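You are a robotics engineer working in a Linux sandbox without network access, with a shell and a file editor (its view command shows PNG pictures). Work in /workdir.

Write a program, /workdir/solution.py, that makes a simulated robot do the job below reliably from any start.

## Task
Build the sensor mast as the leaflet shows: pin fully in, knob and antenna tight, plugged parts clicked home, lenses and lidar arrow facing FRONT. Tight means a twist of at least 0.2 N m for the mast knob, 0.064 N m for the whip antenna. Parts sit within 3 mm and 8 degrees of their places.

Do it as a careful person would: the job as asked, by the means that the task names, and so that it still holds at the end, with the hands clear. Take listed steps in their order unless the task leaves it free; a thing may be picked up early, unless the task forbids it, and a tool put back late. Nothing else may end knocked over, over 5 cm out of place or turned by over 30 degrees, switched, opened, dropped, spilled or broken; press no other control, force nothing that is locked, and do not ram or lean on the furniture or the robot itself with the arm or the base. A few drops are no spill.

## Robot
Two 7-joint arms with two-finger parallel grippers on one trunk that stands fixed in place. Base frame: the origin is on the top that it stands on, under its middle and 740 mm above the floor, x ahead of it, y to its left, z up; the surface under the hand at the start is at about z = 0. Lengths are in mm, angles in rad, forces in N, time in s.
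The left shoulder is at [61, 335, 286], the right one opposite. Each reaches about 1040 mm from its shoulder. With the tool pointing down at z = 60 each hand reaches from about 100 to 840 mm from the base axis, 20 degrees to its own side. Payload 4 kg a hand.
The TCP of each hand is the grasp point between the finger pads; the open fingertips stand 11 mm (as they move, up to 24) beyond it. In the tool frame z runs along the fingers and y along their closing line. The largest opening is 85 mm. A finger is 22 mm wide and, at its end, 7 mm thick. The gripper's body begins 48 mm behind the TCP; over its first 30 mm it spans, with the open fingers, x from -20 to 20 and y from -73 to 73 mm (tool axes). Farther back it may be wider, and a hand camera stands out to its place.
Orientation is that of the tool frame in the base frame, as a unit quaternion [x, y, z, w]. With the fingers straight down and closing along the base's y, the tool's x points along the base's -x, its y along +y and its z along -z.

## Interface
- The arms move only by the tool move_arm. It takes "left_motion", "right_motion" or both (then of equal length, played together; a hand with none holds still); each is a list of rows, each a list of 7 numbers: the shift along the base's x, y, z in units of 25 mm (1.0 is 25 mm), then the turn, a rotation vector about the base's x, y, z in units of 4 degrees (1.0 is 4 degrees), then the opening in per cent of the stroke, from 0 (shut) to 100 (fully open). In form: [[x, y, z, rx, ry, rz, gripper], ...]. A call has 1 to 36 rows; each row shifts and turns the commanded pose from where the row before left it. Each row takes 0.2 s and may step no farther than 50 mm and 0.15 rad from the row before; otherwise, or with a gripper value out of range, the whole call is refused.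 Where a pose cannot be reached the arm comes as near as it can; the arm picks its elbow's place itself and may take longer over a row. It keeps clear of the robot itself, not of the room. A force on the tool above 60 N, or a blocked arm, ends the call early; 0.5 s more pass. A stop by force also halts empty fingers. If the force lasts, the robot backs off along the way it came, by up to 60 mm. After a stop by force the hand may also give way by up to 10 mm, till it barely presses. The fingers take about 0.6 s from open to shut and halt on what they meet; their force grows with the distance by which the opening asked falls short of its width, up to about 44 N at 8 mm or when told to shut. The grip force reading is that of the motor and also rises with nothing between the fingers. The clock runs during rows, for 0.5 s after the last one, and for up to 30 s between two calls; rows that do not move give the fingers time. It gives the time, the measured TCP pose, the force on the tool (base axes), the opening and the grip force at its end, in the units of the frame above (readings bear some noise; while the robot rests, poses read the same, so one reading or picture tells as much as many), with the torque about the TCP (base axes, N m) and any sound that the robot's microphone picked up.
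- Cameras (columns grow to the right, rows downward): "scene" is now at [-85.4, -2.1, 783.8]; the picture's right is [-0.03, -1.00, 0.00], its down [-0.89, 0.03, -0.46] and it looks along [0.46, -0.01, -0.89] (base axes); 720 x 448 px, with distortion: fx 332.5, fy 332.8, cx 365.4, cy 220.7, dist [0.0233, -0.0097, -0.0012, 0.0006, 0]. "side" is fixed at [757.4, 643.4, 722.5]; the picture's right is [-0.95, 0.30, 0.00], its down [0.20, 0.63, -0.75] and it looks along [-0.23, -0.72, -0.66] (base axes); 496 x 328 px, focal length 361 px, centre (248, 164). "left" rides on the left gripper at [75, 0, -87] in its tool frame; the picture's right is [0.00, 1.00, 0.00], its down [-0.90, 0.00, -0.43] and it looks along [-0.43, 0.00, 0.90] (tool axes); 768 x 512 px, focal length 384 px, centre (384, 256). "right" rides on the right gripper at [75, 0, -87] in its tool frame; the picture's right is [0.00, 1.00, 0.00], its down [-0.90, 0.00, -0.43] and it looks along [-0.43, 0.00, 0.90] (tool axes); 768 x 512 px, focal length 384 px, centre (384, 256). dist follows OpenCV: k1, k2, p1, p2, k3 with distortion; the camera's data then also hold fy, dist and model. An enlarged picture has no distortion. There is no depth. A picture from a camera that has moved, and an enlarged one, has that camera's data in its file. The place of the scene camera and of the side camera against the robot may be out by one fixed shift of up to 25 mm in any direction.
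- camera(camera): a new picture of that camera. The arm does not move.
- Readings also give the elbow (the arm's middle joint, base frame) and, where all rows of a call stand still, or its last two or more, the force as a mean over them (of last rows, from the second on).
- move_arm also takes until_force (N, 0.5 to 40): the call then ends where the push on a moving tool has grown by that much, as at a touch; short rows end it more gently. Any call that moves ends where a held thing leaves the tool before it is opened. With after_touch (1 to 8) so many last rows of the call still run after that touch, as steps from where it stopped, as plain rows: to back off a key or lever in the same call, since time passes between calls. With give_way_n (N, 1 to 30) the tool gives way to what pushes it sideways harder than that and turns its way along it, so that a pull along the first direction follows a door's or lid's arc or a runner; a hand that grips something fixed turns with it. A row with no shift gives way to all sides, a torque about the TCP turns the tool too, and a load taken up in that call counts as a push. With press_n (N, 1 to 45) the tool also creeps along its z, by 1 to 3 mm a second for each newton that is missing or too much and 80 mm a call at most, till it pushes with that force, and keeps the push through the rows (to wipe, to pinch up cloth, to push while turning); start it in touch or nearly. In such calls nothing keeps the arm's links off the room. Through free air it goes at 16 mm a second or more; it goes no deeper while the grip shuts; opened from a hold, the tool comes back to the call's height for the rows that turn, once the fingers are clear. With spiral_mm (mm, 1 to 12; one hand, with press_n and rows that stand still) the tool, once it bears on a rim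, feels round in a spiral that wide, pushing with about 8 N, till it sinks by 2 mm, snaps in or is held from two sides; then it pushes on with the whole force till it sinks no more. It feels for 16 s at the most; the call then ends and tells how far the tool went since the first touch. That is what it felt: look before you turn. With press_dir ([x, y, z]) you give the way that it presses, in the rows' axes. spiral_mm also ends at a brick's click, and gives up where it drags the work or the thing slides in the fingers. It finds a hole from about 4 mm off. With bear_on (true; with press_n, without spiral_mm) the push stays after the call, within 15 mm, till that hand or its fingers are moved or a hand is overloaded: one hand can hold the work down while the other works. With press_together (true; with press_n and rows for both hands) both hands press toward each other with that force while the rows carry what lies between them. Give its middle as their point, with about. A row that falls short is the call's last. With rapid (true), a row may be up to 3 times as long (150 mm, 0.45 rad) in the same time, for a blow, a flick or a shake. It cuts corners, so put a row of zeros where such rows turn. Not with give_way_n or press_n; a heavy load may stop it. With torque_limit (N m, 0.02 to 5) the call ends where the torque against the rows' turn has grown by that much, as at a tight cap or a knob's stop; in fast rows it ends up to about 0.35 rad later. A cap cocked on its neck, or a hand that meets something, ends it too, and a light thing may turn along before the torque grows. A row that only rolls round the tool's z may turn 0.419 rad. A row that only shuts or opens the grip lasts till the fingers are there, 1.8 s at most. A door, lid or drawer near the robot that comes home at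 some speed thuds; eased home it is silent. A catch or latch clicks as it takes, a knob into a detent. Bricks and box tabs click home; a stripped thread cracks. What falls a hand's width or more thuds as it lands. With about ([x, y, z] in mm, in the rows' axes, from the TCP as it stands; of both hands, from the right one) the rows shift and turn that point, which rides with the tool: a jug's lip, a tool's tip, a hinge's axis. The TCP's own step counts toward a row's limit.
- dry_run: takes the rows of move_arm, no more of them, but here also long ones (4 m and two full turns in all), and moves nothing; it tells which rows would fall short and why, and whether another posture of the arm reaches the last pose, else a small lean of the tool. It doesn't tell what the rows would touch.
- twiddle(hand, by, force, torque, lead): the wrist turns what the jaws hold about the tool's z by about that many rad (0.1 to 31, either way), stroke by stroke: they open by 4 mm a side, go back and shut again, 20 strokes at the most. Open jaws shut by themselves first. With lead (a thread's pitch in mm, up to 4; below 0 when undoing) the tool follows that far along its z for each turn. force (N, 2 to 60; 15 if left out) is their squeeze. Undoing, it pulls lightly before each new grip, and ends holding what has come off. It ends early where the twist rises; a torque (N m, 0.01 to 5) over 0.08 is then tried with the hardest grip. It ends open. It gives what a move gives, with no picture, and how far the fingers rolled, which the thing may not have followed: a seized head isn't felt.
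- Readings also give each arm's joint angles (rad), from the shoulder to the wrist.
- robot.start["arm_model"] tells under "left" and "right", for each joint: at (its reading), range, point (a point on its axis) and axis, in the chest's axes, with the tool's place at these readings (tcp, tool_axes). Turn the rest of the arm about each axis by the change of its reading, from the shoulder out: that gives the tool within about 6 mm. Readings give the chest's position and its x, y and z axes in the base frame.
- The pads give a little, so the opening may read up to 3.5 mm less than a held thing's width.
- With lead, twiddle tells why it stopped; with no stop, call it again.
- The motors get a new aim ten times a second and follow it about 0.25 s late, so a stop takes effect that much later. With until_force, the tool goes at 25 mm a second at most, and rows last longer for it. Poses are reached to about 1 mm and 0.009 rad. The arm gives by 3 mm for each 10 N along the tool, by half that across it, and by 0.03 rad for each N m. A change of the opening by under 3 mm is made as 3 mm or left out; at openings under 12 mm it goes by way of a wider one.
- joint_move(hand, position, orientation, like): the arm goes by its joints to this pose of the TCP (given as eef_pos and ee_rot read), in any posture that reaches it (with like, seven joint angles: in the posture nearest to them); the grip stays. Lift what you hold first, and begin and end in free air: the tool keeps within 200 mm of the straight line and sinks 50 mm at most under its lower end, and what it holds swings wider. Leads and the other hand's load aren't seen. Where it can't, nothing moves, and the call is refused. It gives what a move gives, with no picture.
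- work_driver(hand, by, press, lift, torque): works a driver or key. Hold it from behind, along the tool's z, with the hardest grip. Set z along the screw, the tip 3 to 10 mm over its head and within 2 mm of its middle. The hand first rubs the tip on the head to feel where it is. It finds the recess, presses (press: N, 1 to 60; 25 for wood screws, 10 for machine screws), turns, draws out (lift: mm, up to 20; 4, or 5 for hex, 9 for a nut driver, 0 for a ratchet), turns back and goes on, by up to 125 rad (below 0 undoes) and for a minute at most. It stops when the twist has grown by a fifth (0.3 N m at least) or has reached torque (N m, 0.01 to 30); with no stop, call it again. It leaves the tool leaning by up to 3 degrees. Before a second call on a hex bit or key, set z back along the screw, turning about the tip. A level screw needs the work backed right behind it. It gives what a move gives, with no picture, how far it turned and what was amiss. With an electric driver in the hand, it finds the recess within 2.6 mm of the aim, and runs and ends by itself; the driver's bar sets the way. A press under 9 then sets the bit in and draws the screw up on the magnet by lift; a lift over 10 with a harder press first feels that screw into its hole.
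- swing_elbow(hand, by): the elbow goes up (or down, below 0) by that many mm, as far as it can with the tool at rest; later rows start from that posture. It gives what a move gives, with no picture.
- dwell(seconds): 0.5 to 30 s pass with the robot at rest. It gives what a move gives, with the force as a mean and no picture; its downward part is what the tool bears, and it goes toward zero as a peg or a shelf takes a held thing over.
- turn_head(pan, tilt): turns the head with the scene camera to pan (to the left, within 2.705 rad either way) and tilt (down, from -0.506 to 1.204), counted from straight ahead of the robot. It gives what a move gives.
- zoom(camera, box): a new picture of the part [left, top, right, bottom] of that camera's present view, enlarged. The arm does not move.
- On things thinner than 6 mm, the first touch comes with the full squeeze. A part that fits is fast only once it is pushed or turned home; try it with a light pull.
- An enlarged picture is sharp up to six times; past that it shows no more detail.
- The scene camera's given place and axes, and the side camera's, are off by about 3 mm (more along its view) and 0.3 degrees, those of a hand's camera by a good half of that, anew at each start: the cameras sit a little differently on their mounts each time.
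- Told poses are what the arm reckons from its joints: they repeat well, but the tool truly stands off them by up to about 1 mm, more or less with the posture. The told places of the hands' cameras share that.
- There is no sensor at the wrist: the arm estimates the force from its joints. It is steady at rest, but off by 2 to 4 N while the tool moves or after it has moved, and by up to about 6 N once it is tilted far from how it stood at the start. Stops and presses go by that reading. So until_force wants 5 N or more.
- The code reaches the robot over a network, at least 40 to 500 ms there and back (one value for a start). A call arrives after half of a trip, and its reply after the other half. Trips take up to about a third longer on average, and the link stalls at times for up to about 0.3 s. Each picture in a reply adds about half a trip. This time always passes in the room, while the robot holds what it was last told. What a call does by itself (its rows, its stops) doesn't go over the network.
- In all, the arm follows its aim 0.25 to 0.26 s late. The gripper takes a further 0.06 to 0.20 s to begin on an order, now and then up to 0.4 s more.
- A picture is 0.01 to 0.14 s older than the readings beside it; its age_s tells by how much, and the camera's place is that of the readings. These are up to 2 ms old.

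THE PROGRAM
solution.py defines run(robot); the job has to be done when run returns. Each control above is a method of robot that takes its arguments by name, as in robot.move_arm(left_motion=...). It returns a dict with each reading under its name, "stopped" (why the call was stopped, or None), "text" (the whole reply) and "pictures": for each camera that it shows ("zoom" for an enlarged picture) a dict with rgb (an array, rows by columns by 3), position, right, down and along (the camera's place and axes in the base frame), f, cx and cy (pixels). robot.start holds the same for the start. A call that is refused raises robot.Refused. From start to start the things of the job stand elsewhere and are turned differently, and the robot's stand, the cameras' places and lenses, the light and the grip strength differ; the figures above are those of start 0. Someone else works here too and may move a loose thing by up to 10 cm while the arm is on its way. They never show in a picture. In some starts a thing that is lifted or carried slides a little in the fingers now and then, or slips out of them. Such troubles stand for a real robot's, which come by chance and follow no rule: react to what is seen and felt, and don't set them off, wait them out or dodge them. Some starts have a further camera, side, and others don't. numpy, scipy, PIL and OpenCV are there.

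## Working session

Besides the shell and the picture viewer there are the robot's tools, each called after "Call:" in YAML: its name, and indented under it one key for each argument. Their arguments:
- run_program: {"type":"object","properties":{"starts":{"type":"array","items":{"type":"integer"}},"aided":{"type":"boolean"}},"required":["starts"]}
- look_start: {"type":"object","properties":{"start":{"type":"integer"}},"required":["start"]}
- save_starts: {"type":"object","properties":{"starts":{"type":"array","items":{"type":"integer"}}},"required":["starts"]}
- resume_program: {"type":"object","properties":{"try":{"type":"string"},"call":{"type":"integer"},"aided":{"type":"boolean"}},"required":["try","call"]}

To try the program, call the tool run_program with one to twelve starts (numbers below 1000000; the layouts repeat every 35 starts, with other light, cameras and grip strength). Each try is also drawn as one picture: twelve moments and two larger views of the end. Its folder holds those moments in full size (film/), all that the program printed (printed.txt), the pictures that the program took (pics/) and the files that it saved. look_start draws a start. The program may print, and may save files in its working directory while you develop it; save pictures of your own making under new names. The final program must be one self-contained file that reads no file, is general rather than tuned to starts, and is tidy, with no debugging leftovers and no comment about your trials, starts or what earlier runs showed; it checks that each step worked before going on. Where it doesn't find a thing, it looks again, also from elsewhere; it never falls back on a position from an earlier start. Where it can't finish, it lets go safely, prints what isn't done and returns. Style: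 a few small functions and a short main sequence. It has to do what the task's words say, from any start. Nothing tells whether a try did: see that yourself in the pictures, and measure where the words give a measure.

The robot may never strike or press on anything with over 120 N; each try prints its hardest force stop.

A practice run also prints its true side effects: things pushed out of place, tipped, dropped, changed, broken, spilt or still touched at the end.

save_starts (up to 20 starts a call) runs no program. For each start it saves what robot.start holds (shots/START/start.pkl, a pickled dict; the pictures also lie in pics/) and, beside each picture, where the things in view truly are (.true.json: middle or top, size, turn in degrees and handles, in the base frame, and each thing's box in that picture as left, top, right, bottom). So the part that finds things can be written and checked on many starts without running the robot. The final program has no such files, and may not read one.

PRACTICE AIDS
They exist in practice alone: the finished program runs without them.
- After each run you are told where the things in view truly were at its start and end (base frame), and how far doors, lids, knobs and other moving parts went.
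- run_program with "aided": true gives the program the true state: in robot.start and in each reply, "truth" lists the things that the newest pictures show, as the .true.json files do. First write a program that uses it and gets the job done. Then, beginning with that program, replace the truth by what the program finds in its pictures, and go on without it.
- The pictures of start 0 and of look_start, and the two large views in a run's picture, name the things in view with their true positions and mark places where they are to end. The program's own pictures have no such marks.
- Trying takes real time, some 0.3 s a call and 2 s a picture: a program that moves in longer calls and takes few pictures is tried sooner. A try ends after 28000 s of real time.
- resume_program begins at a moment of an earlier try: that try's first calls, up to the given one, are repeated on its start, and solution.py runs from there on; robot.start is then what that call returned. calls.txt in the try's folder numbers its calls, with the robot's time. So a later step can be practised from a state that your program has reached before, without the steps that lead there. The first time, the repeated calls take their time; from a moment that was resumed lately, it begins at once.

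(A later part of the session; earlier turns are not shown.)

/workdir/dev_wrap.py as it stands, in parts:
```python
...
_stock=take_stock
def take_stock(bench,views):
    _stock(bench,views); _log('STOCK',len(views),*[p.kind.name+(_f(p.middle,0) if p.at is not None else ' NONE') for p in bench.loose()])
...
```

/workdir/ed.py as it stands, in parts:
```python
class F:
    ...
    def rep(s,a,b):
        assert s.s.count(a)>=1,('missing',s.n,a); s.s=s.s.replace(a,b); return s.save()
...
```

```bash
cd /workdir; cat src/g_hand.py src/h_bench.py
```

```text
# ------------------------------------------------------------------ the robot's hands

class Trouble(Exception):
    """A step did not go as planned."""


class NoWay(Trouble):
    """An arm has no free way to its goal."""


def clearance(obstacles, points, within=30, table=True):
    """How far points (any array of them) lie from the table and the obstacles."""
    flat = points.reshape(-1, 3)
    out, low, high = np.minimum(flat[:, 2] + (0 if table else np.inf), within), flat.min(0), flat.max(0)
    for shape, at in obstacles:
        middle = carry(at, shape.middle[None])
        if length(middle - np.clip(middle, low, high))[0] < shape.radius + within:
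            out = np.minimum(out, shape.distance(carry(inverse(at), flat), within))
    return out.reshape(points.shape[:-1])


@lru_cache(64)
def gripper_points(opening):
    """Points on the gripper, and the extra room that each of them wants."""
    y, z = opening / 2, tip(opening)
    ends = [(x, side * (y + out), z - back - (x / 9.4) ** 8) for x in (-10.7, -8, -3, 3, 8, 10.7)
            for side in (-1, 1) for out in (0, 6.5) for back in (0, 9, 20)]
    points = np.vstack([ends, fingers(opening).corners[-64:], fingers(opening).skin[::2], PALM.skin[::2],
                        PALM.corners[::2]])
    return points, np.clip((z - 20 - points[:, 2]) / 8, 0, 8)


class Hand:
    """One arm with its gripper and camera."""

    def __init__(self, robot, name, readings):
        self.robot, self.name, self.readings = robot, name, readings
        chest = pose(np.transpose(readings["chest axes"]), readings["chest position"])
        self.chain = Chain(readings["arm_model"][name], chest)
        self.shoulder = self.chain.points[1]
        self.mount = MOUNT
        aside = over(380, np.sign(self.shoulder[1]) * 570, 430) @ turn(Z, np.arange(0, 360, 30)) @ turn(Y, 180)
        rests = self.chain.postures(aside)[0]
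        self.rest = rests[np.argmin(self.chain.strain(rests) + 0.2 * np.abs(rests[:, [2, 4, 6]]).sum(1))]
        self.aim, self.opening = self.tool, FULL_OPENING  # as they were last commanded
        self.load = None  # the part that it holds
        self.held = None  # that part's pose in the tool
        self.clicked = False  # whether a click was heard since the fingers last moved

    def read(self, what):
        return np.array(self.readings[f"{self.name}_{what}"], float)

    @property
    def tool(self):
        return pose(Rotation.from_quat(self.read("ee_rot")).as_matrix(), self.read("eef_pos"))

    @property
    def angles(self):
        return self.read("joint angles")

    @property
    def width(self):
        return float(self.read("grip_width"))

    @property
    def parked(self):
        return np.abs(self.angles - self.rest).max() < 0.15

    @property
    def load_at(self):
        return self.tool @ self.held

    def body(self, angles=None):
        """The arm and gripper as obstacles."""
        tool, joints, _ = (a[0] for a in self.chain.forward(np.array([self.angles if angles is None else angles])))
        ball = 58 * unit(np.array([way for way in itertools.product((-1, 0, 1), repeat=3) if any(way)], float))
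        links = [(WHITE, ConvexHull(np.vstack([joints[a] + ball, joints[b] + ball])))
                 for a, b in ((1, 3), (3, 5), (5, 6))]
        return [(Shape(links, spacing=150), np.eye(4)), (PALM, tool), (fingers(round(self.width)), tool)]

    def arm_room(self, obstacles, angles):
        joints = self.chain.forward(angles)[1]
        spine = np.concatenate([np.linspace(joints[:, a], joints[:, b], count, axis=1)
                                for a, b, count in ((2, 3, 5), (3, 5, 8), (5, 6, 5))], axis=1)
        return (clearance(obstacles, spine, 90) - np.r_[[56] * 14, 50, 44, 40, 40]).min(1)

    def room(self, obstacles, angles):
        """How near the arm, its gripper and its load come to anything in each posture."""
        points, extra = gripper_points(round(self.width))
        if self.load:
            skin = carry(self.held, self.load.kind.shape.rough.skin)
            points, extra = np.vstack([points, skin]), np.r_[extra, np.zeros(len(skin))]
        hand_room = (clearance(obstacles, carry(self.chain.forward(angles)[0], points)) - extra).min(1)
        return np.minimum(hand_room, self.arm_room(obstacles, angles))

    def call(self, control, **arguments):
        reply = getattr(self.robot, control)(**arguments)
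        self.readings.update(reply)
        self.clicked |= any(sound in (reply.get("heard") or "") for sound in ("snap", "click"))
        if reply["stopped"] or "press_n" in arguments:
            self.aim = self.tool
        if self.load and ("left the tool" in (reply["stopped"] or "") or self.width < 5):
            self.load.at, self.load = None, None
            raise Trouble("it slipped out of the fingers")
        return reply

    def glide(self, step, stride=25, rest=0, **options):
        """Shifts (and turns) the tool straight by `step`, `stride` mm a row, then stands for `rest` rows."""
        step = np.r_[step, 0, 0, 0][:6]
        count = min(36 - rest, int(np.ceil(max(length(step[:3]) / stride, length(step[3:]) / 0.12, 1))))
        percent = float(np.clip(100 * self.opening / FULL_OPENING, 0, 100))
        row = (step / count / np.repeat([25, 4 * DEG], 3)).tolist()
        rows = [row + [percent]] * count + [[0] * 6 + [percent]] * rest
        self.aim = nudge(self.aim, step)
        return self.call("move_arm", **{f"{self.name}_motion": rows}, **options)

    def glide_to(self, tool, stride=25, **options):
        reply = self.glide(gap(self.aim, tool), stride, **options)
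        if not options and length(gap(self.tool, tool)[:3]) > 5:
            raise NoWay(f"the {self.name} arm falls short of its aim")
        return reply

    def grip(self, opening):
        self.opening = opening
        self.glide(np.zeros(3))
        self.clicked = False

    def twiddle(self, by, **options):
        reply = self.call("twiddle", hand=self.name, by=by, **options)
        self.aim, self.opening = self.tool, self.width if by > 0 else 0
        return reply

    def swing(self, angles):
        """Goes to a posture by the joints; a refused move is made in halves, a short one as a glide."""
        tool, before = self.chain.forward(angles[None])[0][0], self.aim
        try:
            self.aim = tool
            reply = self.call("joint_move", hand=self.name, position=place(tool).tolist(), like=angles.tolist(),
                              orientation=Rotation.from_matrix(tool[:3, :3]).as_quat().tolist())
        except self.robot.Refused:
            self.aim = before
            if np.abs(angles - self.angles).max() > 0.4 and length(gap(before, tool) / np.repeat([40, 0.2], 3)) > 1:
                self.swing((self.angles + angles) / 2)
                return self.swing(angles)
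            reply = self.glide_to(tool)
        if reply["stopped"]:
            raise Trouble(reply["stopped"])

    def look(self, screens=(), point=None, size=None):
        """A view from the hand's camera: all of it, or `size` mm around a point."""
        if point is None:
            picture = self.robot.camera(camera=self.name)["pictures"][self.name]
        else:
            whole = self.robot.start["pictures"][self.name]
            frame = np.array(whole["rgb"].shape[1::-1], float)
            *across, depth = place(inverse(self.tool @ self.mount) @ shift(point))
            half = frame / 2 * np.clip(size * whole["f"] / depth / frame[1], 1 / 6, 0.98)
            middle = np.array(across) * whole["f"] / depth + [whole["cx"], whole["cy"]]
            middle = np.clip(middle, half + 1, frame - half - 1)
            box = np.r_[middle - half, middle + half].tolist()
            picture = self.robot.zoom(camera=self.name, box=box)["pictures"]["zoom"]
        axes = Rotation.from_matrix(np.transpose([picture[axis] for axis in ("right", "down", "along")])).as_matrix()
        tool = pose(axes @ MOUNT[:3, :3].T, self.read("eef_pos"))
        return View(picture, tool @ self.mount, [(fingers(round(self.width)), tool), *screens], self)

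    def calibrate(self):
        """Finds where the camera truly sits on the gripper, from how it sees the open pads."""
        pictures = (self.robot.start["pictures"], self.robot.camera(camera=self.name)["pictures"])
        shape, views = Shape(pads(self.width)), [View(some[self.name], MOUNT) for some in pictures]
        fits = [fit(shape, guess, views, 1.5, (3, 3, 3, 1e-4, 1e-4, 1e-4))
                for guess in shift(2.5 * np.vstack([0 * X, np.eye(3), -np.eye(3)]))]
        self.mount = inverse(max(fits, key=lambda found: found[1].mean())[0]) @ MOUNT


def dense(postures):
    return np.vstack([np.linspace(a, b, int(np.abs((b - a) * [3, 3, 2, 2, 1, 1, 0.5]).max() / 0.07) + 2)
                      for a, b in zip(postures, postures[1:])])


def ways(hand, goal):
    """Lists of postures that lead to the goal, the lowest and straightest first."""
    start = hand.angles
    here, there = place(hand.chain.forward(np.array([start, goal]))[0])
    if not hand.load:
        yield np.array([start, goal])
    legs = int(max(length(there - here) / 260, np.abs(goal - start)[:6].max() / 1.0)) + 1
    swerves = [0 * X, *turn(Z, np.arange(0, 360, 45))[:, :3, 0] * 60]
    for swerve, lift, ends in itertools.product(swerves, (0, 40, 90, 160, 260), ((), (0,), (1,), (0, 1))):
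        share = np.sort(np.r_[np.arange(1, legs + (legs == 1 and lift > 0)) / max(legs, 2), ends])[:, None]
        middle = start + share * (goal - start)
        if len(share):
            tools = hand.chain.forward(middle)[0]
            tools[:, :3, 3] = here + share * (there - here) + swerve
            tools[:, 2, 3] = max(here[2], there[2]) + lift
            middle = np.clip(hand.chain.solve(tools, middle)[0], hand.chain.low + 0.1, hand.chain.high - 0.1)
        yield np.vstack([start, middle, goal])


def route(hand, goal, obstacles):
    wanted = min(14, *(hand.room(obstacles, np.array([hand.angles, goal])) - 2))
    return next((way[1:] for way in ways(hand, goal) if hand.room(obstacles, dense(way)).min() > wanted), None)


def travel(hand, goal, obstacles):
    way = route(hand, goal, obstacles)
    if way is None:
        raise NoWay(f"no free way for the {hand.name} arm")
    for angles in way:
        if np.abs(angles - hand.angles).max() > 0.015:
            hand.swing(angles)


def viewpoints(hand, point, distance, sights, obstacles):
    """Free postures, the handiest first, from which the camera sees the point along one of the sights."""
    if not len(sights):
        return
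    upright = [Rotation.align_vectors([sight], [[-0.42, 0, 0.91]])[0].as_matrix() for sight in sights]
    spins = np.array([turn(sight, np.arange(0, 360, 30))[:, :3, :3] @ base for sight, base in zip(sights, upright)])
    tools = pose(spins, point - distance * sights[:, None] - spins @ place(hand.mount)).reshape(-1, 4, 4)
    angles, _ = hand.chain.postures(tools)
    if len(angles):
        angles = angles[np.argsort(hand.chain.strain(angles) + 0.7 * np.abs(angles - hand.angles).max(1))]
        for batch in np.array_split(angles, len(angles) // 40 + 1):
            yield from batch[hand.room(obstacles, batch) > 20]


def open_sights(point, sights, obstacles):
    """The lines of sight to a point that nothing stands in."""
    return sights[clearance(obstacles, point - sights[:, None] * np.arange(70, 300, 15)[:, None]).min(1) > 18]


def cone(*tilts):
    """Lines of sight that lean from straight down by the given angles, all round."""
    return np.array([(turn(Z, heading) @ turn(Y, tilt))[:3, :3] @ -Z
                     for tilt in tilts for heading in range(0, 360, 45 if tilt else 360)])


# ------------------------------------------------------------------ what lies where

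@dataclass(eq=False)
class Part:
    kind: Kind
    at: np.ndarray = None  # None while its place is not known
    host: object = None  # the part to which it is fitted
    clicked: bool = False

    @property
    def middle(self):
        return place(self.at @ shift(self.kind.shape.middle))


class Bench:
    """The two hands, and all that they have seen of the table."""

    UNSEEN = [(Shape([prism(MAT, 0, 280, 1500, 1500)], spacing=900), np.eye(4))]

    def __init__(self, robot):
        readings = dict(robot.start)
        self.hands = [Hand(robot, name, readings) for name in ("right", "left")]
        self.parts = [Part(kind) for kind in KINDS.values() for name, _, _ in STEPS if name == kind.name]
        self.foot = Part(Kind("foot", FOOT, (GREY,), 60, 1, [], ()))
        self.kit = self.leaflet = None
        self.ruled_out = {name: [] for name in KINDS}  # places where a close look found no such part
        self.shunned = []  # tool poses of moves that went wrong

    def loose(self, name=None):
        return [part for part in self.parts if not part.host and name in (None, part.kind.name)]

    def part(self, name):
        return next(part for part in (self.foot, *self.parts) if part.kind.name == name)

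    def move(self, part, at):
        """Notes a part's new pose; what is fitted to it goes along."""
        change, part.at = at @ inverse(part.at), at
        for other in self.parts:
            if other.host is part:
                self.move(other, change @ other.at)

    def things(self, but=None):
        loads = [hand.load for hand in self.hands]
        things = [(part.kind.shape, part.at) for part in (self.foot, *self.parts) if part not in (but, *loads)]
        return [(shape, at) for shape, at in [(TRUNK, np.eye(4)), (LEAFLET, self.leaflet), *things] if at is not None]

    def other(self, hand):
        return self.hands[hand is self.hands[0]]

    def obstacles(self, but=None):
        return self.things(but) + [(shape, self.kit) for shape in (BOARD, RESTS) if self.kit is not None]

    def nearest_hands(self, point):
        return sorted(self.hands, key=lambda hand: abs(length((point - hand.shoulder)[:2]) - 430) + 90 * hand.parked)

    def go(self, hand, goal, more=()):
        """Takes a hand to a posture, with the other one out of its way."""
        other = self.other(hand)
        if not other.parked:
            travel(other, other.rest, self.obstacles() + hand.body() + list(more))
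        travel(hand, goal, self.obstacles() + other.body() + list(more))

    def face(self, hands, point, distance, choices, more=()):
        """Turns a camera on the point, along a sight of the first choice that serves, and gives its hand."""
        for hand, sights in itertools.product(hands, choices):
            obstacles = self.obstacles() + self.other(hand).body(self.other(hand).rest) + list(more)
            for goal in itertools.islice(viewpoints(hand, point, distance, sights, obstacles), 4):
                with contextlib.suppress(NoWay):
                    self.go(hand, goal, more)
                    return hand
        raise NoWay("no hand can look there")

    def overviews(self, points):
        """Views from high up of those points that a hand can face."""
        views = []
        for point in sorted(points, key=lambda point: self.nearest_hands(point)[0].parked):
            with contextlib.suppress(NoWay):
                hand = self.face(self.nearest_hands(point), point, 530, [cone(0, 15)], self.UNSEEN)
                views.append(hand.look([(TRUNK, np.eye(4)), *self.other(hand).body()]))
        return views


SURVEYS = [np.array([[330, -20, 0], [110, 60, 0], [-110, 60, 0], [-330, -20, 0.0]]),
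           grid([400, 0, -400], [-120, 140]).reshape(-1, 3)]


def level(at):
    return over(*place(at)[:2]) @ turn(Z, np.arctan2(at[1, 0], at[0, 0]) / DEG)


def find_kit(bench):
    """Finds the foot with its FRONT, and the board; gives the views that it took."""
    views = []
    for places in (grid([480], [-230, 230]), grid([300, 650], [-330, 0, 330])):
        views += bench.overviews(places.reshape(-1, 3))
        rough = find_standing(FOOT_ON_BOARD, views, 30)[0] @ turn(Z, [0, 90, 180, 270])
        foot, match = best_fit(FOOT, rough, views, reach=4, doubt=ON_TABLE)
        if match > 0.5:
            bench.foot.at = level(foot)
            bench.kit = fit(BOARD, level(foot), views, 4, ON_TABLE)[0]
            return views
    raise Trouble("the mast foot is not to be seen")


def find_large_things(bench, views):
    """Finds the leaflet, and follows the board and the foot if they have been pushed."""
    for view in views:
        view.reset()
    bench.leaflet = best_fit(LEAFLET, find_standing(LEAFLET, views, 60)[:2], views, reach=8, doubt=ON_TABLE)[0]
    for view in views:
        view.blank(LEAFLET, bench.leaflet)
    bench.kit = find_again(BOARD, bench.kit, views, 8)
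    top = bench.foot if bench.loose("deck") else bench.part("deck")
    bench.move(bench.foot, find_again(top.kind.shape, top.at, views, 4) @ inverse(top.at) @ bench.foot.at)


def take_stock(bench, views, thorough):
    """Finds roughly where each loose part lies; if thorough, also on the foot and on the deck."""
    known = [(LABEL, bench.kit), (LEAFLET_SHADE, bench.leaflet), (TRUNK_SHADE, np.eye(4))]
    for part in bench.loose():
        part.at = None
    for open_tops in ((), (FOOT, DECK, LEAFLET_SHADE))[:1 + thorough]:
        for view in views:
            view.reset([(shape, at) for shape, at in known + bench.things() if shape not in open_tops])
        for part in [part for name in KINDS for part in bench.loose(name)]:
            if part.at is None:
                part.at = locate(part.kind, views, bench.kit, bench.ruled_out[part.kind.name], bool(open_tops))
                for view in views if part.at is not None else ():
                    view.blank(part.kind.shape, part.at)


def survey(bench, thorough=False):
    """Looks the table over anew, and from further places while a part is missing."""
    views = []
    for places in SURVEYS:
        views += bench.overviews(carry(bench.kit, places))
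        find_large_things(bench, views)
        take_stock(bench, views, places is SURVEYS[-1])
        if not thorough and all(part.at is not None for part in bench.parts):
            break
    return views


def close_views(bench, part):
    """Two enlarged views of a part, from sides as far apart as they can be had."""
    point, size, screens = part.middle, 2 * part.kind.shape.radius + 55, bench.things(part)
    sights = open_sights(point, cone(27, 36), screens)
    hand = bench.face(bench.nearest_hands(point), point, 200 + size / 2.5, [sights, cone(0, 14)])
    first = hand.look(screens, point, size)
    sights = np.vstack([sights, cone(0, 14)])
    apart = np.arccos(np.minimum(sights @ unit(point - place(first.camera)), 1)) / DEG
    hand = bench.face([hand, bench.other(hand)], point, 200 + size / 2.5, [sights[apart > some] for some in (48, 25)])
    return [first, hand.look(screens, point, size)]


def aim_cameras(bench, views):
    """Finds how each camera is turned on its mount, from near and far views of the level foot."""
    foot, links = bench.foot.at, []
    for view, own in zip(views, np.eye(len(views))):
        tool = view.camera @ inverse(view.hand.mount)
        swing = -np.vstack([np.cross(tool[:3, :3].T, place(foot) - place(tool)).T, tool[:3, :3]])
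        links.append(np.c_[np.eye(6), np.kron([view.hand is hand for hand in bench.hands], swing),
                           np.kron(own, np.eye(6))])
    doubt = np.r_[5, 5, 0.3, 1e-5, 1e-5, 0.02, [2e-3] * 6, ([0.2] * 3 + [4e-4] * 3) * len(views)]
    unknowns = adjust(FOOT, foot, views, links, doubt, 3)[0]
    bench.foot.at = nudge(foot, unknowns[:6])
    for hand, spin in zip(bench.hands, unknowns[6:12].reshape(2, 3)):
        hand.mount = pose(Rotation.from_rotvec(spin).as_matrix()) @ hand.mount


def inspect(bench, part):
    """Finds the exact pose of a loose part; where it is not as last seen, the table is searched again."""
    for search_round in range(4):
        if search_round:
            survey(bench, thorough=search_round > 1)
        if part.at is not None:
            at, match = recognise(part.kind, part.at, close_views(bench, part))
            if match > GOOD_MATCH:
                part.at = at
                return
            bench.ruled_out[part.kind.name].append(place(part.at))
    raise Trouble("it is not to be found")
```

```bash
cd /workdir; cat src/i_plan.py src/j_job.py
```

```text
# ------------------------------------------------------------------ choosing grips

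# How far the pads reach past a pinch's middle, and what that costs; the last two suit flat sides only.
BITES = {12: 0, 8: 0.15, 5.5: 0.45, 3.5: 1.1, 0: 2.5, -3.5: 4}
PLAY, BACK_OFF, LIFT, HOVER = 8, 55, 45, 22
REGRIP = 2  # the cost of setting a part down and taking it again


@dataclass
class Move:
    """How one hand takes a part and where it brings it."""
    cost: float
    hand: Hand = None
    twin: np.ndarray = None  # the turn of the part onto itself that the grip is meant for
    grip: np.ndarray = None  # the tool's pose in the part
    width: float = 0
    approach: np.ndarray = None  # the posture from which the hand closes in
    target: np.ndarray = None  # the part's pose at the end
    arrival: np.ndarray = None  # the posture that holds the part clear of its target
    aside: bool = False  # whether the part is only set down, for another grip


@lru_cache
def grips(kind):
    """All tool poses that hold a part, in its frame, with their widths and costs."""
    tools, widths, costs = [], [], []
    angles = np.arange(0, 360, 10)[:, None]
    slant = np.abs((angles + 45) % 90 - 45) * DEG
    depths = (list(BITES) - 8 * np.sin(slant)) / np.cos(slant)
    for (middle, line, width), side in itertools.product(kind.pinches, (1, -1)):
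        ahead = X if line @ Z else -Z
        start = pose(np.c_[np.cross(side * line, ahead), side * line, ahead], middle)
        some = (start @ turn(Y, angles[:, 0])[:, None] @ shift((depths - tip(width))[..., None] * Z)).reshape(-1, 4, 4)
        points = carry(some, gripper_points(round(width))[0])
        fouls = kind.shape.distance(points.reshape(-1, 3), 1).reshape(len(some), -1).min(1) < -0.8
        fouls |= np.resize(list(BITES), len(some)) < (-4 if kind.flat_sides else 1)
        tools, widths = tools + list(some), widths + [width] * len(some)
        costs += list(np.where(fouls, np.inf, np.resize(list(BITES.values()), len(some))))
    return np.array(tools), np.array(widths), np.array(costs)


def touches(kind):
    """Like `grips`, for poses in which the shut fingertips touch the middle of a part's top."""
    leans = np.arange(0, 91, 5)
    corners = np.outer(np.sign(leans), -5.85 * X) + (tip(0) - 5) * Z
    tools = product(over(0, 0, kind.shape.corners[:, 2].max() + 5), turn(Z, np.arange(0, 360, 15)),
                    turn(Y, 180 + leans) @ shift(-corners))
    return tools, np.zeros(len(tools)), np.resize(np.square(leans / (10 if kind.clicks else 90)), len(tools))


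def tightness(tools, widths, way_out, obstacles):
    """The cost of the room that the gripper has at each tool pose, as it comes and as it leaves."""
    room = np.full(len(tools), 30.0)
    for width in np.unique(widths):
        for play, back, out in ((0, 0, 0), (PLAY, 0, 0), (PLAY, 20, 0), (PLAY, BACK_OFF, 0), (0, 0, 0.4), (0, 0, 1)):
            some = np.flatnonzero((widths == width) & (room > 0.8))
            points, extra = gripper_points(round(width + play))
            for batch in np.array_split(some, len(some) // 1500 + 1) if len(some) else ():
                there = carry(nudge(tools[batch], out * way_out) @ shift(-back * Z), points)
                room[batch] = np.minimum(room[batch], (clearance(obstacles, there, 14) - extra).min(1))
    return np.where(room > 0.8, 2.5 * np.exp(-np.abs(room) / 1.4), np.inf)


def reach(hand, tools, back_off, way_out, obstacles):
    """For each tool pose the cost of its best posture, and that posture backed off and on the way out."""
    costs, stops = np.full(len(tools), np.inf), np.zeros((len(tools), 2, 7))
    angles, which = hand.chain.postures(tools) if len(tools) else ([], [])
    if len(angles):
        cost, others = hand.chain.strain(angles), []
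        good = hand.arm_room(obstacles, angles) > 12
        for there in (tools[which] @ shift(-back_off * Z), nudge(tools[which], way_out)):
            other, reached = hand.chain.solve(there, angles, 5)
            good &= reached & (hand.arm_room(obstacles, other) > 12)
            cost, others = np.maximum(cost, hand.chain.strain(other)), others + [other]
        order = np.flatnonzero(good)[np.argsort(-cost[good])]
        costs[which[order]], stops[which[order]] = cost[order], np.stack(others, 1)[order]
    return costs, stops


class Station:
    """The costs and postures, by hand, of each grip on a part at each of some poses."""

    def __init__(self, bench, part, poses, holds, way_out=LIFT * Z, lean=0.4):
        self.poses, self.way_out, (self.grips, self.widths, costs) = poses, way_out, holds
        tools, obstacles = product(poses, self.grips), bench.obstacles(part)
        tilt = np.arccos(np.clip(-tools[:, 2, 2], -1, 1)) / DEG
        costs = np.where(tilt < 76, np.tile(costs, len(poses)) + lean * (tilt / 45) ** 2, np.inf)
        for bad in bench.shunned:
            costs += 1.5 * np.exp(-np.square((tools - bad) / [0.6, 0.6, 0.6, 40]).sum((1, 2)))
        some = np.isfinite(costs)
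        costs[some] += tightness(tools[some], np.tile(self.widths, len(poses))[some], way_out, obstacles)
        some = np.flatnonzero(np.isfinite(costs))
        turned = np.diff(tools[some, :3, :3], axis=0, prepend=0).round(5).any((1, 2))  # bites share a posture
        self.costs, self.stops, spread = {}, {}, np.cumsum(turned) - 1
        for hand in bench.hands:
            other = bench.other(hand)
            strains, stops = reach(hand, tools[some[turned]], BACK_OFF * self.widths.any(), way_out,
                                   obstacles + other.body(other.rest))
            self.costs[hand], self.stops[hand] = costs.copy(), np.zeros((len(costs), 2, 7))
            self.costs[hand][some] += strains[spread]
            self.stops[hand][some] = stops[spread]
            self.costs[hand].shape, self.stops[hand].shape = (len(poses), -1), (len(poses), -1, 2, 7)

    def arrival(self, hand, which, grip):
        tool = nudge(self.poses[which] @ self.grips[grip], self.way_out)
        return hand.chain.solve(tool[None], self.stops[hand][which, grip, 1:])[0][0]


def best_move(part, start, end, onward=0):
    """The cheapest move between two stations; `onward` is what each pose at the end will cost later."""
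    best = Move(np.inf)
    for hand in start.costs:
        first, last = start.costs[hand], end.costs[hand] + np.reshape(onward, (-1, 1))
        for grip in np.argsort(first.min(0) + last.min(0))[:40]:
            approach, arrival = start.stops[hand][:, grip, 0, None], end.stops[hand][:, grip, 1]
            costs = (first[:, grip, None] + last[:, grip] + 0.3 * hand.parked
                     + 0.1 * np.abs(approach - hand.angles).max(2) + 0.2 * np.abs(approach - arrival).max(2))
            a, b = np.unravel_index(np.argmin(costs), costs.shape)
            if costs[a, b] < best.cost:
                best = Move(costs[a, b], hand, part.kind.turns[a], start.grips[grip], start.widths[grip],
                            approach[a, 0], end.poses[b], end.arrival(hand, b, grip))
    return best


def free_rests(bench, part):
    """Poses in which the part can be set down on bare board."""
    points = carry(bench.kit, grid(np.arange(-300, 301, 10), np.arange(-115, 106, 10), 19).reshape(-1, 3))
    room = np.min([clearance(bench.things(part) + [(RESTS, bench.kit)], points + up * Z, 70, False)
                   for up in (0, 45, 90)], 0) - length(points - place(bench.foot.at)) / 15
    first = points[np.argmax(room)]
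    second = points[np.argmax(room - 100 * (length(points - first) < 140))]
    shape = part.kind.shape
    lies = [over(0, 0, BOARD_TOP - 19 + np.max((shape.corners - shape.middle) @ sole))
            @ pose(Rotation.align_vectors([-Z], [sole])[0].as_matrix()) for sole in part.kind.soles]
    return product(shift([first, second]), turn(Z, np.arange(0, 360, 45)), np.array(lies), shift(-shape.middle))


def onward_costs(rests, end, twins):
    """For each pose at a rest, the cost of the further moves that bring the part to its seat."""
    later = np.full(len(rests.poses), np.inf)
    for _ in range(3):
        costs = [here + np.minimum(end.costs[hand].min(0), (here + later[:, None]).min(0))
                 for hand, here in rests.costs.items()]
        later = np.repeat(np.min(costs, (0, 2)).reshape(-1, twins).min(1), twins) + REGRIP
    return later


def plan(bench, part, seats):
    """The best move of a part to one of the seats, or to a rest from which it can be gripped better."""
    kind = part.kind
    tools, widths, costs = grips(kind)
    start = Station(bench, part, part.at @ kind.turns, (tools, widths, costs))
    straight = np.where((tools[:, 2, 2] < -0.999) | (kind.pitch == 0), costs, np.inf)
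    end = Station(bench, part, product(seats, kind.turns), (tools, widths, straight),
                  seats[0, :3, 2] * (kind.depth + HOVER), lean=0.8)
    move, turns = best_move(part, start, end), kind.turns[::max(kind.twins // 4, 1)]
    useful = np.isfinite(np.vstack([*start.costs.values(), *end.costs.values()])).any(0)
    for dear, some in ((5.5, useful), (11, True)):
        if move.cost > dear:
            holds = tools, widths, np.where(some, costs, np.inf)
            rests = Station(bench, part, product(free_rests(bench, part), turns), holds)
            detour = best_move(part, start, rests, onward_costs(rests, end, len(turns)))
            if detour.cost < move.cost:
                move, detour.aside = detour, True
    return move


# ------------------------------------------------------------------ handling the parts

def look_at(hand, shape, at, screens):
    return hand.look(screens, place(at @ shift(shape.middle)), 2 * shape.radius + 30)


def pick(bench, part, move):
    """Takes the part, after a last look at it."""
    hand, shape = move.hand, part.kind.shape
    hand.grip(move.width + PLAY)
    bench.go(hand, move.approach)
    view = look_at(hand, shape, part.at, bench.things(part))
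    at, matches = fit(shape, part.at, [view], 2, (1.5, 1.5, 0.1, 0.005, 0.005, 0.02))
    if view.sees(carry(part.at, shape.rough.skin)).mean() < 0.5:
        at = part.at
    elif matches.mean() < 0.75 * GOOD_MATCH:
        raise Trouble("it no longer lies where it was")
    part.at = at @ move.twin
    hand.glide_to(part.at @ move.grip @ shift(-35 * Z))
    hand.glide_to(part.at @ move.grip, 5, until_force=14)
    if length(gap(hand.tool, part.at @ move.grip)[:3]) > 3:
        raise Trouble("the fingers met something on their way to it")
    hand.grip(0)
    if abs(hand.width + 0.5 - move.width) > 3:
        raise Trouble("the fingers did not close on it as planned")
    off = place(inverse(hand.tool) @ part.at @ move.grip) * [1, 0, 1]
    hand.load, hand.held = part, shift(off) @ inverse(move.grip)
    if hand.glide(LIFT * Z, 5, until_force=20)["stopped"]:
        let_go(hand)
        raise Trouble("it does not come free")


def sight_load(hand, screens):
    """Finds how the load sits between the pads. One picture tells little about its distance from the
    camera, so that is left as it was unless the load has plainly slid."""
    shape, tool = hand.load.kind.shape, hand.tool
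    view = look_at(hand, shape, hand.load_at, screens)
    at, matches = fit(shape, hand.load_at, [view], 1.5, (2, 0.5, 0.1, 0.01, 0.03, 0.02), (tool @ turn(Y, -36))[:3, :3])
    match, slide = matches.mean(), length(carry(at, shape.corners) - carry(hand.load_at, shape.corners)).max()
    if match < 1.25 * GOOD_MATCH or slide > 3:
        slides = product(shift(np.array([0 * X, 4 * X, -4 * X, 5 * Z, 10 * Z])), turn(Y, [0, -12, 12]))
        at, match = best_fit(shape, tool @ slides @ hand.held, [view], reach=1.5, axes=tool[:3, :3],
                             doubt=(2, 0.5, 2, 0.01, 0.08, 0.03))
    if match < 0.75 * GOOD_MATCH:
        raise Trouble("it does not sit in the fingers as it should")
    hand.held = inverse(tool) @ at


def let_go(hand):
    if hand.load:
        hand.load.at, hand.load = hand.load_at, None
    if not hand.opening:
        hand.grip(hand.width + PLAY)
    hand.glide(-BACK_OFF * hand.tool[:3, 2], 14)


def set_down(hand, target):
    hand.glide_to(shift(12 * Z) @ target @ inverse(hand.held), 5, until_force=10)
    hand.glide(-20 * Z, 1.5, until_force=7)
    let_go(hand)


def put_back(bench, hand):
    """Sets the load down where it was taken, or on bare board if it came off a peg or cannot go back."""
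    part, poses = hand.load, np.vstack([hand.load.at[None], free_rests(bench, hand.load)])
    rests = Station(bench, part, poses, (inverse(hand.held)[None], np.array([hand.width]), np.zeros(1)))
    costs = rests.costs[hand][:, 0] + np.eye(len(poses))[0] * (4 if part.kind.pitch else -4)
    for best in np.argsort(costs)[:min(6, np.isfinite(costs).sum())]:
        with contextlib.suppress(NoWay):
            bench.go(hand, rests.arrival(hand, best, 0))
            return set_down(hand, poses[best])
    hand.glide(-hand.tool[2, 3] * Z, 3, until_force=7)
    let_go(hand)


def clear_hands(bench):
    """Sets down what a hand still holds, and draws it back into free air."""
    for hand in bench.hands:
        with contextlib.suppress(Trouble):
            if hand.load:
                put_back(bench, hand)
            elif hand.room(bench.obstacles(), hand.angles[None]) < 6:
                let_go(hand)


# ------------------------------------------------------------------ fitting the parts

def peek(bench, hand, host):
    """Shifts the hand aside until its camera sees the host past the load."""
    offsets = grid(*[np.arange(-160, 161, 40)] * 2).reshape(-1, 3)
    view, points = hand.look([(hand.load.kind.shape, hand.load_at)]), carry(host.at, host.kind.shape.rough.skin)
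    seen = np.array([view.sees(points - offset).mean() for offset in offsets])
    angles, reached = hand.chain.solve(shift(offsets) @ hand.tool, np.tile(hand.angles, (len(offsets), 1)))
    free = reached & (hand.room(bench.obstacles(), angles) > 10)
    hand.glide(offsets[np.argmax(free * seen - length(offsets) / 400)], 15)


def sight_host(bench, hand, host):
    """Finds the foot or the deck anew, as this hand's camera sees it."""
    view = hand.look(bench.things(host) + ([(hand.load.kind.shape, hand.load_at)] if hand.load else []))
    at, matches = fit(host.kind.shape, host.at, [view], 2.5, (1.5, 1.5, 0.7, 0.003, 0.003, 0.02))
    if matches.mean() < GOOD_MATCH:
        raise Trouble(f"the {host.kind.name} is not where it was")
    bench.move(host, at)


def line_up(bench, hand, host, seat):
    """Brings the load to just outside its seat."""
    hover = hand.aim
    if hand.load.kind.shape is DECK:
        peek(bench, hand, host)
    sight_host(bench, hand, host)
    if hand.aim is not hover:
        hand.glide_to(hover, 15)
    sight_load(hand, bench.things())
    kind, tool = hand.load.kind, host.at @ seat @ inverse(hand.held)
    askew = kind.pitch and length(carry(hand.held, np.outer([0, 25], Z))[:, :2]).max() > 2
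    if askew or clearance(bench.obstacles(), carry(tool, gripper_points(round(hand.width))[0])).min() < -1:
        raise Trouble("it has slid too far in the fingers")
    hand.glide_to(host.at @ seat @ shift((kind.depth + 5) * Z) @ inverse(hand.held), 6)


def press(hand, way, force, **options):
    return hand.glide(0 * Z, rest=9, press_n=force, press_dir=unit(way).tolist(), **options)


def enter(bench, hand, host, seat):
    """Feeds the load into its seat; where it is blocked, it draws back, looks again and feels round."""
    part = hand.load
    for tries, lift in enumerate((0, 1, -1, 2, -2) if part.kind.shape is PIN else (0, 0, 0)):
        line_up(bench, hand, host, shift(lift * Z) @ seat)
        home = host.at @ shift(lift * Z) @ seat
        reply = hand.glide_to(home @ shift(-1.5 * Z) @ inverse(hand.held), 3, until_force=9)
        if reply["stopped"] and tries and part.kind.shape is not PIN:
            press(hand, -Z, 10, spiral_mm=4)
        if abs(place(inverse(home) @ hand.load_at)[2] + 1) < 4.5:
            return
        hand.glide_to(home @ shift((part.kind.depth + HOVER) * Z) @ inverse(hand.held), 8)
    raise Trouble("it does not enter its seat")


def click_home(bench, hand, part, forces):
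    """Presses harder and harder until the plug clicks, leaning a little inward so that the foot stays down."""
    height, inward = hand.tool[2, 3], place(bench.foot.at) - 900 * Z - place(part.at)
    for force in forces:
        if hand.clicked or hand.tool[2, 3] < height - 10:
            break
        press(hand, inward, force, give_way_n=2)
    part.clicked = hand.clicked


def screw_on(hand, home):
    """Sets the load on its stud and turns it tight; if it binds too soon, it is undone again."""
    part, kind, rolled, stop = hand.load, hand.load.kind, 0, None
    hand.glide(-home[:3, 2] * 12, 2, until_force=7)
    hand.load, part.at = None, home
    while not stop and rolled < 2 * kind.run_down + 10:
        reply = hand.twiddle(30, torque=kind.torque, lead=kind.pitch)
        rolled, stop = rolled + reply["fingers rolled"], reply["stopped"]
    if "twist" not in (stop or ""):
        raise Trouble("it does not come tight")
    if rolled < kind.run_down / 2:
        hand.twiddle(-rolled - 4, lead=-kind.pitch)
        raise Trouble("it binds before it is down")


def check_seated(bench, hand, part, host, seat):
    """Looks whether the part sits in its seat, in doubt also from other sides."""
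    if part.kind.shape is not DECK:
        with contextlib.suppress(Trouble):
            sight_host(bench, hand, host)
    shape, part.at = part.kind.shape, host.at @ seat
    for again in (False, True):
        views = close_views(bench, part) if again else [look_at(hand, shape, part.at, bench.things(part))]
        at, match = best_fit(shape, part.at @ shift(np.outer([0, 3, 6], Z)), views, reach=1 + again,
                             axes=part.at[:3, :3], doubt=(0.2 + again, 0.2 + again, 3, 0.01, 0.01, 0.03))
        if match > 0.75 * GOOD_MATCH and place(inverse(part.at) @ at)[2] < 4:
            return
    raise Trouble("it is not to be seen in its seat")


def fingertip_push(bench, part):
    """Pushes a fitted part fully home with the shut fingertips; to a level one they swing in from the wrist."""
    swing = np.cross(part.at[:3, 2], Z)
    way_out = np.r_[part.at[:3, 2] * (HOVER + 50 * length(swing)), 0.22 * swing]
    station = Station(bench, part, part.at[None], touches(part.kind), way_out)
    move = best_move(part, station, station)
    if move.hand is None:
        raise Trouble("no hand can reach its top")
    hand = move.hand
    bench.shunned.append(part.at @ move.grip)
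    hand.grip(0)
    bench.go(hand, move.arrival)
    sight_host(bench, hand, part.host)
    hand.glide_to(part.at @ shift(7 * Z) @ move.grip, 5, until_force=9)
    hand.glide_to(part.at @ shift(-1.5 * Z) @ move.grip, 1, until_force=9)
    short = place(inverse(part.at) @ hand.tool @ inverse(move.grip))[2]
    if part.kind.clicks:
        click_home(bench, hand, part, (20, 27, 33, 39, 45, 45))
    hand.glide(way_out, 8)
    if not part.clicked if part.kind.clicks else short > 1.5:
        raise Trouble("it does not go fully home")


def advance(bench, part, host, seats):
    """Moves a part into one of the seats, or to where it can be gripped better."""
    inspect(bench, part)
    move = plan(bench, part, host.at @ seats)
    if move.hand is None:
        raise Trouble("there is no room to grip it")
    hand, seat = move.hand, inverse(host.at) @ move.target
    bench.shunned += [part.at @ move.twin @ move.grip, move.target @ move.grip]
    pick(bench, part, move)
    bench.go(hand, move.arrival)
    if move.aside:
        sight_load(hand, bench.things())
        return set_down(hand, move.target)
    if part.kind.pitch:
        line_up(bench, hand, host, seat)
        screw_on(hand, host.at @ seat)
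    else:
        enter(bench, hand, host, seat)
        part.at = host.at @ seat
        if part.kind.clicks:
            click_home(bench, hand, part, (12, 20))
        elif part.kind.shape is not PIN:
            press(hand, -Z, 12)
    let_go(hand)
    check_seated(bench, hand, part, host, seat)
    part.host = host


# ------------------------------------------------------------------ the job

def install(bench, name):
    """Fits a loose part of the kind into one of its free seats."""
    part = bench.loose(name)[0]
    bench.parts.append(bench.parts.pop(bench.parts.index(part)))  # after a failure its twin goes first
    host = bench.part(next(host for kind, host, _ in STEPS if kind == name))
    taken = [place(inverse(host.at) @ other.at) for other in bench.parts if other.host is host]
    seats = [seat for kind, _, seat in STEPS if kind == name and all(length(place(seat) - at) > 5 for at in taken)]
    for _ in range(6):
        advance(bench, part, host, np.array(seats))
        if part.host:
            return part
    raise Trouble("no grip leads to its seat")


def persist(bench, what, step, subject, tries):
    """Tries a step several times; after each trouble the hands are cleared and the table is looked over."""
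    bench.shunned.clear()
    for again in range(tries):
        try:
            if again:
                survey(bench)
            return step(bench, subject)
        except Trouble as trouble:
            print(f"{what}: {trouble}")
            clear_hands(bench)
    raise Trouble(f"gave up on the {what}")


def look_round(bench):
    for hand in bench.hands:
        hand.glide((400 - hand.tool[2, 3]) * Z, 40)
        hand.calibrate()
    aim_cameras(bench, find_kit(bench) + survey(bench) + close_views(bench, bench.foot))


def run(robot):
    bench = Bench(robot)
    try:
        look_round(bench)
        for name, _, _ in STEPS:
            part = persist(bench, name, install, name, 6)
            if part.kind.clicks and not part.clicked:
                persist(bench, f"click of the {name}", fingertip_push, part, 3)
        persist(bench, "last push of the pin", fingertip_push, bench.part("pin"), 3)
        print("The sensor mast is built.")
    except Trouble as trouble:
        print(f"Not finished: {trouble}. Still loose: {[part.kind.name for part in bench.loose()]}")
    for hand in bench.hands:
        with contextlib.suppress(Trouble):
            travel(hand, hand.rest, bench.obstacles() + bench.other(hand).body())
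```

```bash
cd /workdir; cat dev_wrap.py replay.py lg.py build.sh ed.py
```

```text
# ---- DEV WRAPPER (not in final)
import pickle as _pk, time as _tm, traceback as _tb, builtins as _bi, zlib as _zl, os as _os
_run=run; _LOG=[]; _IMS=[]; _B=[None]; _ST=[]
_NAMES={'square mast':'mast','lock pin':'pin','sensor deck':'deck','mast knob':'knob','whip antenna':'antenna','mast lidar':'lidar','status beacon':'beacon','position receiver':'receiver','head lamp':'lamp','mast camera':'camera'}
def _f(a,n=1): return '['+' '.join(f'{x:.{n}f}' for x in np.ravel(a))+']'
def _log(*a): _LOG.append(' '.join(map(str,a)))
def print(*a): _log('PRINT',*a)
class _Rec:
    def __init__(s,r): s.r=r; s.start=r.start; s.Refused=r.Refused; s.calls=[]; s.n=0; s.seen={}
    def __getattr__(s,name):
        def call(**k):
            s.n+=1
            try: rep=getattr(s.r,name)(**k)
            except s.r.Refused as e: s.calls.append((name,k,str(e))); _log(f'#{s.n} {name} REFUSED',e); raise
            s.calls.append((name,k,{**rep,'pictures':{c:{**p,'rgb':None} for c,p in (rep.get('pictures') or {}).items()}}))
            h=k.get('hand') or ('left' if 'left_motion' in k else 'right' if 'right_motion' in k else None)
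            if h:
                rows=np.array(k.get(h+'_motion',[[0]*7])); o={a:(b if not isinstance(b,list) else _f(b)) for a,b in k.items() if a not in('hand','position','orientation','like',h+'_motion')}
                ex={a.replace(h+'_mean force','M'):b for a,b in rep.items() if a not in s.start and a!='truth' and 'allow' not in a and not a.startswith('stopped') and ('mean force' not in a or h in a)}
                _log(f"  #{s.n} t{rep['time']:.0f} {h[0]} {name[:5]}",_f(rows[:,:3].sum(0)*25) if name=='move_arm' else '',o or '','p',_f(rep[h+'_eef_pos']),'F',_f(rep[h+'_ft_force'],0),'w',rep[h+'_grip_width'],(rep['stopped'] or '').split('; the comm')[0].replace('the force on the tool changed by as much as was asked','touch')[:150],ex or '')
            for t in rep.get('truth') or []:
                c=np.array(t['centre']); old=s.seen.setdefault(t['name'],[])
                if not old or length(np.array(old)-c).min()>6:
                    if len(old)>=1+('lamp' in t['name'] or 'camera' in t['name']) and h and min(length(c-rep[x+'_eef_pos']) for x in('left','right'))>70: _log('    TRUTH',t['name'],_f(c,0),t.get('yaw'),t.get('tilt'))
                    if h: old.append(c)
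            return rep
        return call
def _draw(shape,at,v,t,size=220):
    im=(255*(v.rgb[:,:,::-1]/255)**.7).astype('u1').copy()
    p,_=shape.edges_seen(place(inverse(at)@v.camera)); p=carry(at,p); px=v.project(p[v.sees(p)]) if len(p) else []
    if len(px)<3: px=np.array([[0,0],[768,512.]])
    c=(px.min(0)+px.max(0))/2; r=(px.max(0)-px.min(0)).max()*.62; k=size/2/r
    im=cv2.warpAffine(cv2.GaussianBlur(im,(0,0),max(.1,.4/k)),np.array([[k,0,size/2-k*c[0]],[0,k,size/2-k*c[1]]]),(size,size))
    for x,y in (px-c)*k+size/2: cv2.circle(im,(int(round(x)),int(round(y))),0,(255,0,255),-1)
    cv2.putText(im,t,(3,12),0,.4,(0,0,0),3); cv2.putText(im,t,(3,12),0,.4,(0,255,255),1); _IMS.append(cv2.imencode('.jpg',im,[1,92])[1])
import sys as _sys
def _name(shape): return next((k for k,v in globals().items() if v is shape),'?').lower()
def _wrapfit(f):
    def g(shape,at,views,*a,**k):
        out=f(shape,at,views,*a,**k); who=_sys._getframe(1).f_code.co_name
        if who not in('best_fit','<listcomp>','recognise','calibrate','locate'):
            sh=getattr(shape,'shape',shape); a0=np.array(at).reshape(-1,4,4)[0]; m=np.mean(out[1]); d=gap(a0,out[0]); R=k.get('axes',np.eye(3))
            _log(f'   fit{len(_IMS)} {who} {_name(sh)} m{m:.2f} n{np.size(out[1])} d',_f(d[:3]@R),_f(d[3:]@R/DEG),'mid',_f(place(out[0]@shift(sh.middle))),'tilt',_f(np.arccos(np.clip(out[0][2,2],-1,1))/DEG,0))
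            for v in views[:2]: _draw(sh,out[0],v,f'{len(_IMS)} {who[:7]} {_name(sh)} {m:.2f}')
        return out
    return g
fit,best_fit,recognise=map(_wrapfit,(fit,best_fit,recognise))
_plan=plan
def plan(bench,part,*a,**k):
    _ST.append((bench.kit,bench.leaflet,[(p.kind.name,p.at,p.host and p.host.kind.name) for p in (bench.foot,*bench.parts)],bench.parts.index(part),a,{x:y for x,y in bench.hands[0].readings.items() if x not in('pictures','text','truth')}))
    t=_tm.process_time(); m=_plan(bench,part,*a,**k); _B[0]=bench
    tl=lambda T:round(np.arccos(np.clip(-T[2,2],-1,1))/DEG)
    _log(f'PLAN {part.kind.name} cost {m.cost:.1f}',*((m.hand.name,'ASIDE'*m.aside,'w',m.width,'tilts',tl(part.at@m.twin@m.grip),tl(m.target@m.grip),'tip',_f(place(m.grip@shift(tip(m.width)*Z)),0)) if m.hand else ()),f'cpu {_tm.process_time()-t:.1f}'); return m
_stock=take_stock
def take_stock(bench,views):
    _stock(bench,views); _log('STOCK',len(views),*[p.kind.name+(_f(p.middle,0) if p.at is not None else ' NONE') for p in bench.loose()])
def run(robot):
    r=_Rec(robot)
    try: _run(r)
    except Exception as e: _log('CRASH',repr(e),'\n'+''.join(_tb.format_tb(e.__traceback__)[-4:]))
    open('log.txt','w').write('\n'.join(_LOG)+'\n'); _pk.dump(_IMS,open('ims.pkl','wb')); _pk.dump(_ST,open('plans.pkl','wb'))
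    if type(robot).__name__!='Replay': _pk.dump((robot.start,r.calls),open('rec.pkl','wb'))
# replay.py RUN_DIR [own]: replays recorded replies through the current (or the run's own) code
import sys,os,glob,pickle,cv2,numpy as np
class Replay:
    replay=True
    class Refused(Exception): pass
    class End(BaseException): pass
    def __init__(s,d,stop=10**9): s.start,s.calls=pickle.load(open(d+'/rec.pkl','rb')); s.i=0; s.stop=min(stop,len(s.calls)); s.pics=iter(sorted((f for f in glob.glob(d+'/pics/*.png') if '/000_' not in f),key=lambda f:int(os.path.basename(f).split('_')[0])))
    def __getattr__(s,name):
        def call(**k):
            if s.i>=s.stop or s.calls[s.i][0]!=name: raise RuntimeError(f'replay ends at {s.i} of {len(s.calls)}: {name}')
            rep=s.calls[s.i][2]; s.i+=1
            if isinstance(rep,str): raise s.Refused(rep)
            return {**rep,'pictures':{c:{**p,'rgb':cv2.imread(next(s.pics))[:,:,::-1].copy()} for c,p in rep['pictures'].items()}}
        return call
if __name__=='__main__':
    d=os.path.abspath(sys.argv[1]); f=(d if len(sys.argv)>2 else '/workdir')+'/solution.py'; os.makedirs(d+'/re',exist_ok=True); os.chdir(d+'/re'); g={'__name__':'__main__'}; exec(compile(open(f).read(),f,'exec'),g); g['run'](Replay(d))
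# lg.py 'RUNGLOB' : compact log summary
import sys,glob,re
for d in sorted(glob.glob('runs/'+sys.argv[1])):
    o=[]; n=0
    for l in open(d+'/log.txt'):
        m=re.match(r'\s*#(\d+)',l); n=m[1] if m else n
        if l.startswith('PLAN'): w=l.split(); o.append(w[1][:3]+('*' if 'ASIDE' in l else '')+(w[3] if float(w[3])>9 else ''))
        elif l.startswith(('PRINT','CRASH')): o.append(f'<<#{n} '+l[6:].strip()[:110]+'>>')
        elif l.startswith('  File'): o.append(l.strip()[-40:])
        elif "'heard'" in l: f=re.search(r"press_n': (\d+)",l); s=re.search(r"heard': '([^']*)",l)[1]; o.append('!'+f[1] if f and s=='snap' else f'#{n}{s}')
    print(d[5:],*o)
#!/bin/sh
# build.sh [final]
cd /workdir; if [ "$1" = final ]; then cat src/*.py > solution.py; else cat src/*.py dev_wrap.py > solution.py; fi; python3 -c "compile(open('solution.py').read(),'s','exec')"; wc -l solution.py
class F:
    def __init__(s,n): s.n=n if '.' in n else f'/workdir/src/{n}.py'; s.s=open(s.n).read()
    def rep(s,a,b):
        assert s.s.count(a)>=1,('missing',s.n,a); s.s=s.s.replace(a,b); return s.save()
    def cut(s,a,b,t):
        i=s.s.index(a); j=s.s.index(b,i+1) if b else len(s.s); s.s=s.s[:i]+t+s.s[j:]; return s.save()
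    def save(s): open(s.n,'w').write(s.s); return s
```

```bash
cd /workdir; python3 - <<'E'
from ed import F
F('/workdir/dev_wrap.py').rep("def take_stock(bench,views):\n    _stock(bench,views);","def take_stock(bench,views,*a):\n    _stock(bench,views,*a);")
E
./build.sh; (OMP_NUM_THREADS=1 python3 replay.py runs/015_start1 & OMP_NUM_THREADS=1 python3 replay.py runs/012_start2; wait); tail -12 runs/015_start1/re/log.txt | cut -c1-400; echo; tail -30 runs/012_start2/re/log.txt | cut -c1-250
```

```text
1681 solution.py
  File "/workdir/solution.py", line 881, in swing
    reply = self.call("joint_move", hand=self.name, position=place(tool).tolist(), like=angles.tolist(),
                      orientation=Rotation.from_matrix(tool[:3, :3]).as_quat().tolist())
  File "/workdir/solution.py", line 840, in call
    reply = getattr(self.robot, control)(**arguments)
  File "/workdir/solution.py", line 1632, in call
    try: rep=getattr(s.r,name)(**k)
             ~~~~~~~~~~~~~~~~~^^^^^
  File "/workdir/replay.py", line 10, in call
    if s.i>=s.stop or s.calls[s.i][0]!=name: raise RuntimeError(f'replay ends at {s.i} of {len(s.calls)}: {name}')
                                             ^^^^^^^^^^^^^^^^^^^^^^^^^^^^^^^^^^^^^^^^^^^^^^^^^^^^^^^^^^^^^^^^^^^^^


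   fit8 find_again foot m0.61 n1 d [-1.0 1.6 -1.0] [0.0 0.0 -0.0] mid [490.1 -3.1 36.2] tilt [0]
STOCK 4 deck[604 -227 28] pin[472 149 27] knob[611 -74 20] beacon[143 143 16] receiver[281 110 24] lamp[817 -228 13] lamp[378 259 21] lidar[322 22 24] camera[403 112 39] camera[787 -60 22] antenna[291 209 47] mast[656 -28 66]
  #20 t52 r joint   p [559.9 -31.8 209.1] F [-2 1 3] w 85.1  
  #22 t54 r joint   p [443.1 27.8 215.1] F [0 -1 -1] w 85.1  
  #24 t58 r joint   p [600.7 -7.4 215.7] F [0 -1 0] w 85.1  
  #26 t61 r joint   p [676.4 -86.1 214.4] F [-2 0 1] w 85.1  
   fit10 settle mast m0.63 n421 d [0.1 -0.0 0.1] [-0.0 0.0 0.1] mid [657.4 -29.5 64.1] tilt [0]
   fit12 inspect mast m0.69 n1 d [0.6 -0.5 -2.1] [0.6 0.8 -0.2] mid [657.4 -29.4 64.0] tilt [1]
PLAN mast cost 0.6 right  w 25 tilts 10 10 tip [0 -2 55] cpu 1.2
  #28 t65 r move_ [0.0 0.0 0.0]  p [676.3 -86.1 214.3] F [-2 0 1] w 35.5  {'M': [-1.85, 0.19, 0.74]}
  #29 t67 r joint   p [649.4 -38.5 143.1] F [0 -1 -1] w 35.5  
   fit14 pick mast m0.70 n235 d [0.6 -0.8 0.0] [-0.6 -0.7 -0.3] mid [657.3 -29.7 64.1] tilt [0]
  #31 t68 r move_ [1.4 3.0 -19.7]  p [651.4 -35.0 123.9] F [1 -1 1] w 35.5  
  #32 t70 r move_ [4.3 4.3 -34.5] {'until_force': 14} p [655.2 -31.1 88.8] F [-2 -1 -1] w 35.5  
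  #33 t71 r move_ [0.0 0.0 0.0]  p [655.1 -31.2 88.6] F [-2 -1 -1] w 24.9  {'M': [-1.92, -0.73, -0.91]}
  #34 t73 r move_ [0.0 0.0 45.0] {'until_force': 20} p [654.7 -31.9 134.0] F [-3 -1 -3] w 24.9  
  #35 t75 r joint   p [489.4 -6.1 161.3] F [-1 1 -4] w 24.9  
CRASH RuntimeError('replay ends at 35 of 430: camera') 
  File "/workdir/solution.py", line 1431, in sight_host
    view = hand.look(bench.things(host) + ([(hand.load.kind.shape, hand.load_at)] if hand.load else []))
  File "/workdir/solution.py", line 895, in look
    picture = self.robot.camera(camera=self.name)["pictures"][self.name]
              ~~~~~~~~~~~~~~~~~^^^^^^^^^^^^^^^^^^
  File "/workdir/solution.py", line 1632, in call
    try: rep=getattr(s.r,name)(**k)
             ~~~~~~~~~~~~~~~~~^^^^^
  File "/workdir/replay.py", line 10, in call
    if s.i>=s.stop or s.calls[s.i][0]!=name: raise RuntimeError(f'replay ends at {s.i} of {len(s.calls)}: {name}')
                                             ^^^^^^^^^^^^^^^^^^^^^^^^^^^^^^^^^^^^^^^^^^^^^^^^^^^^^^^^^^^^^^^^^^^^^
```

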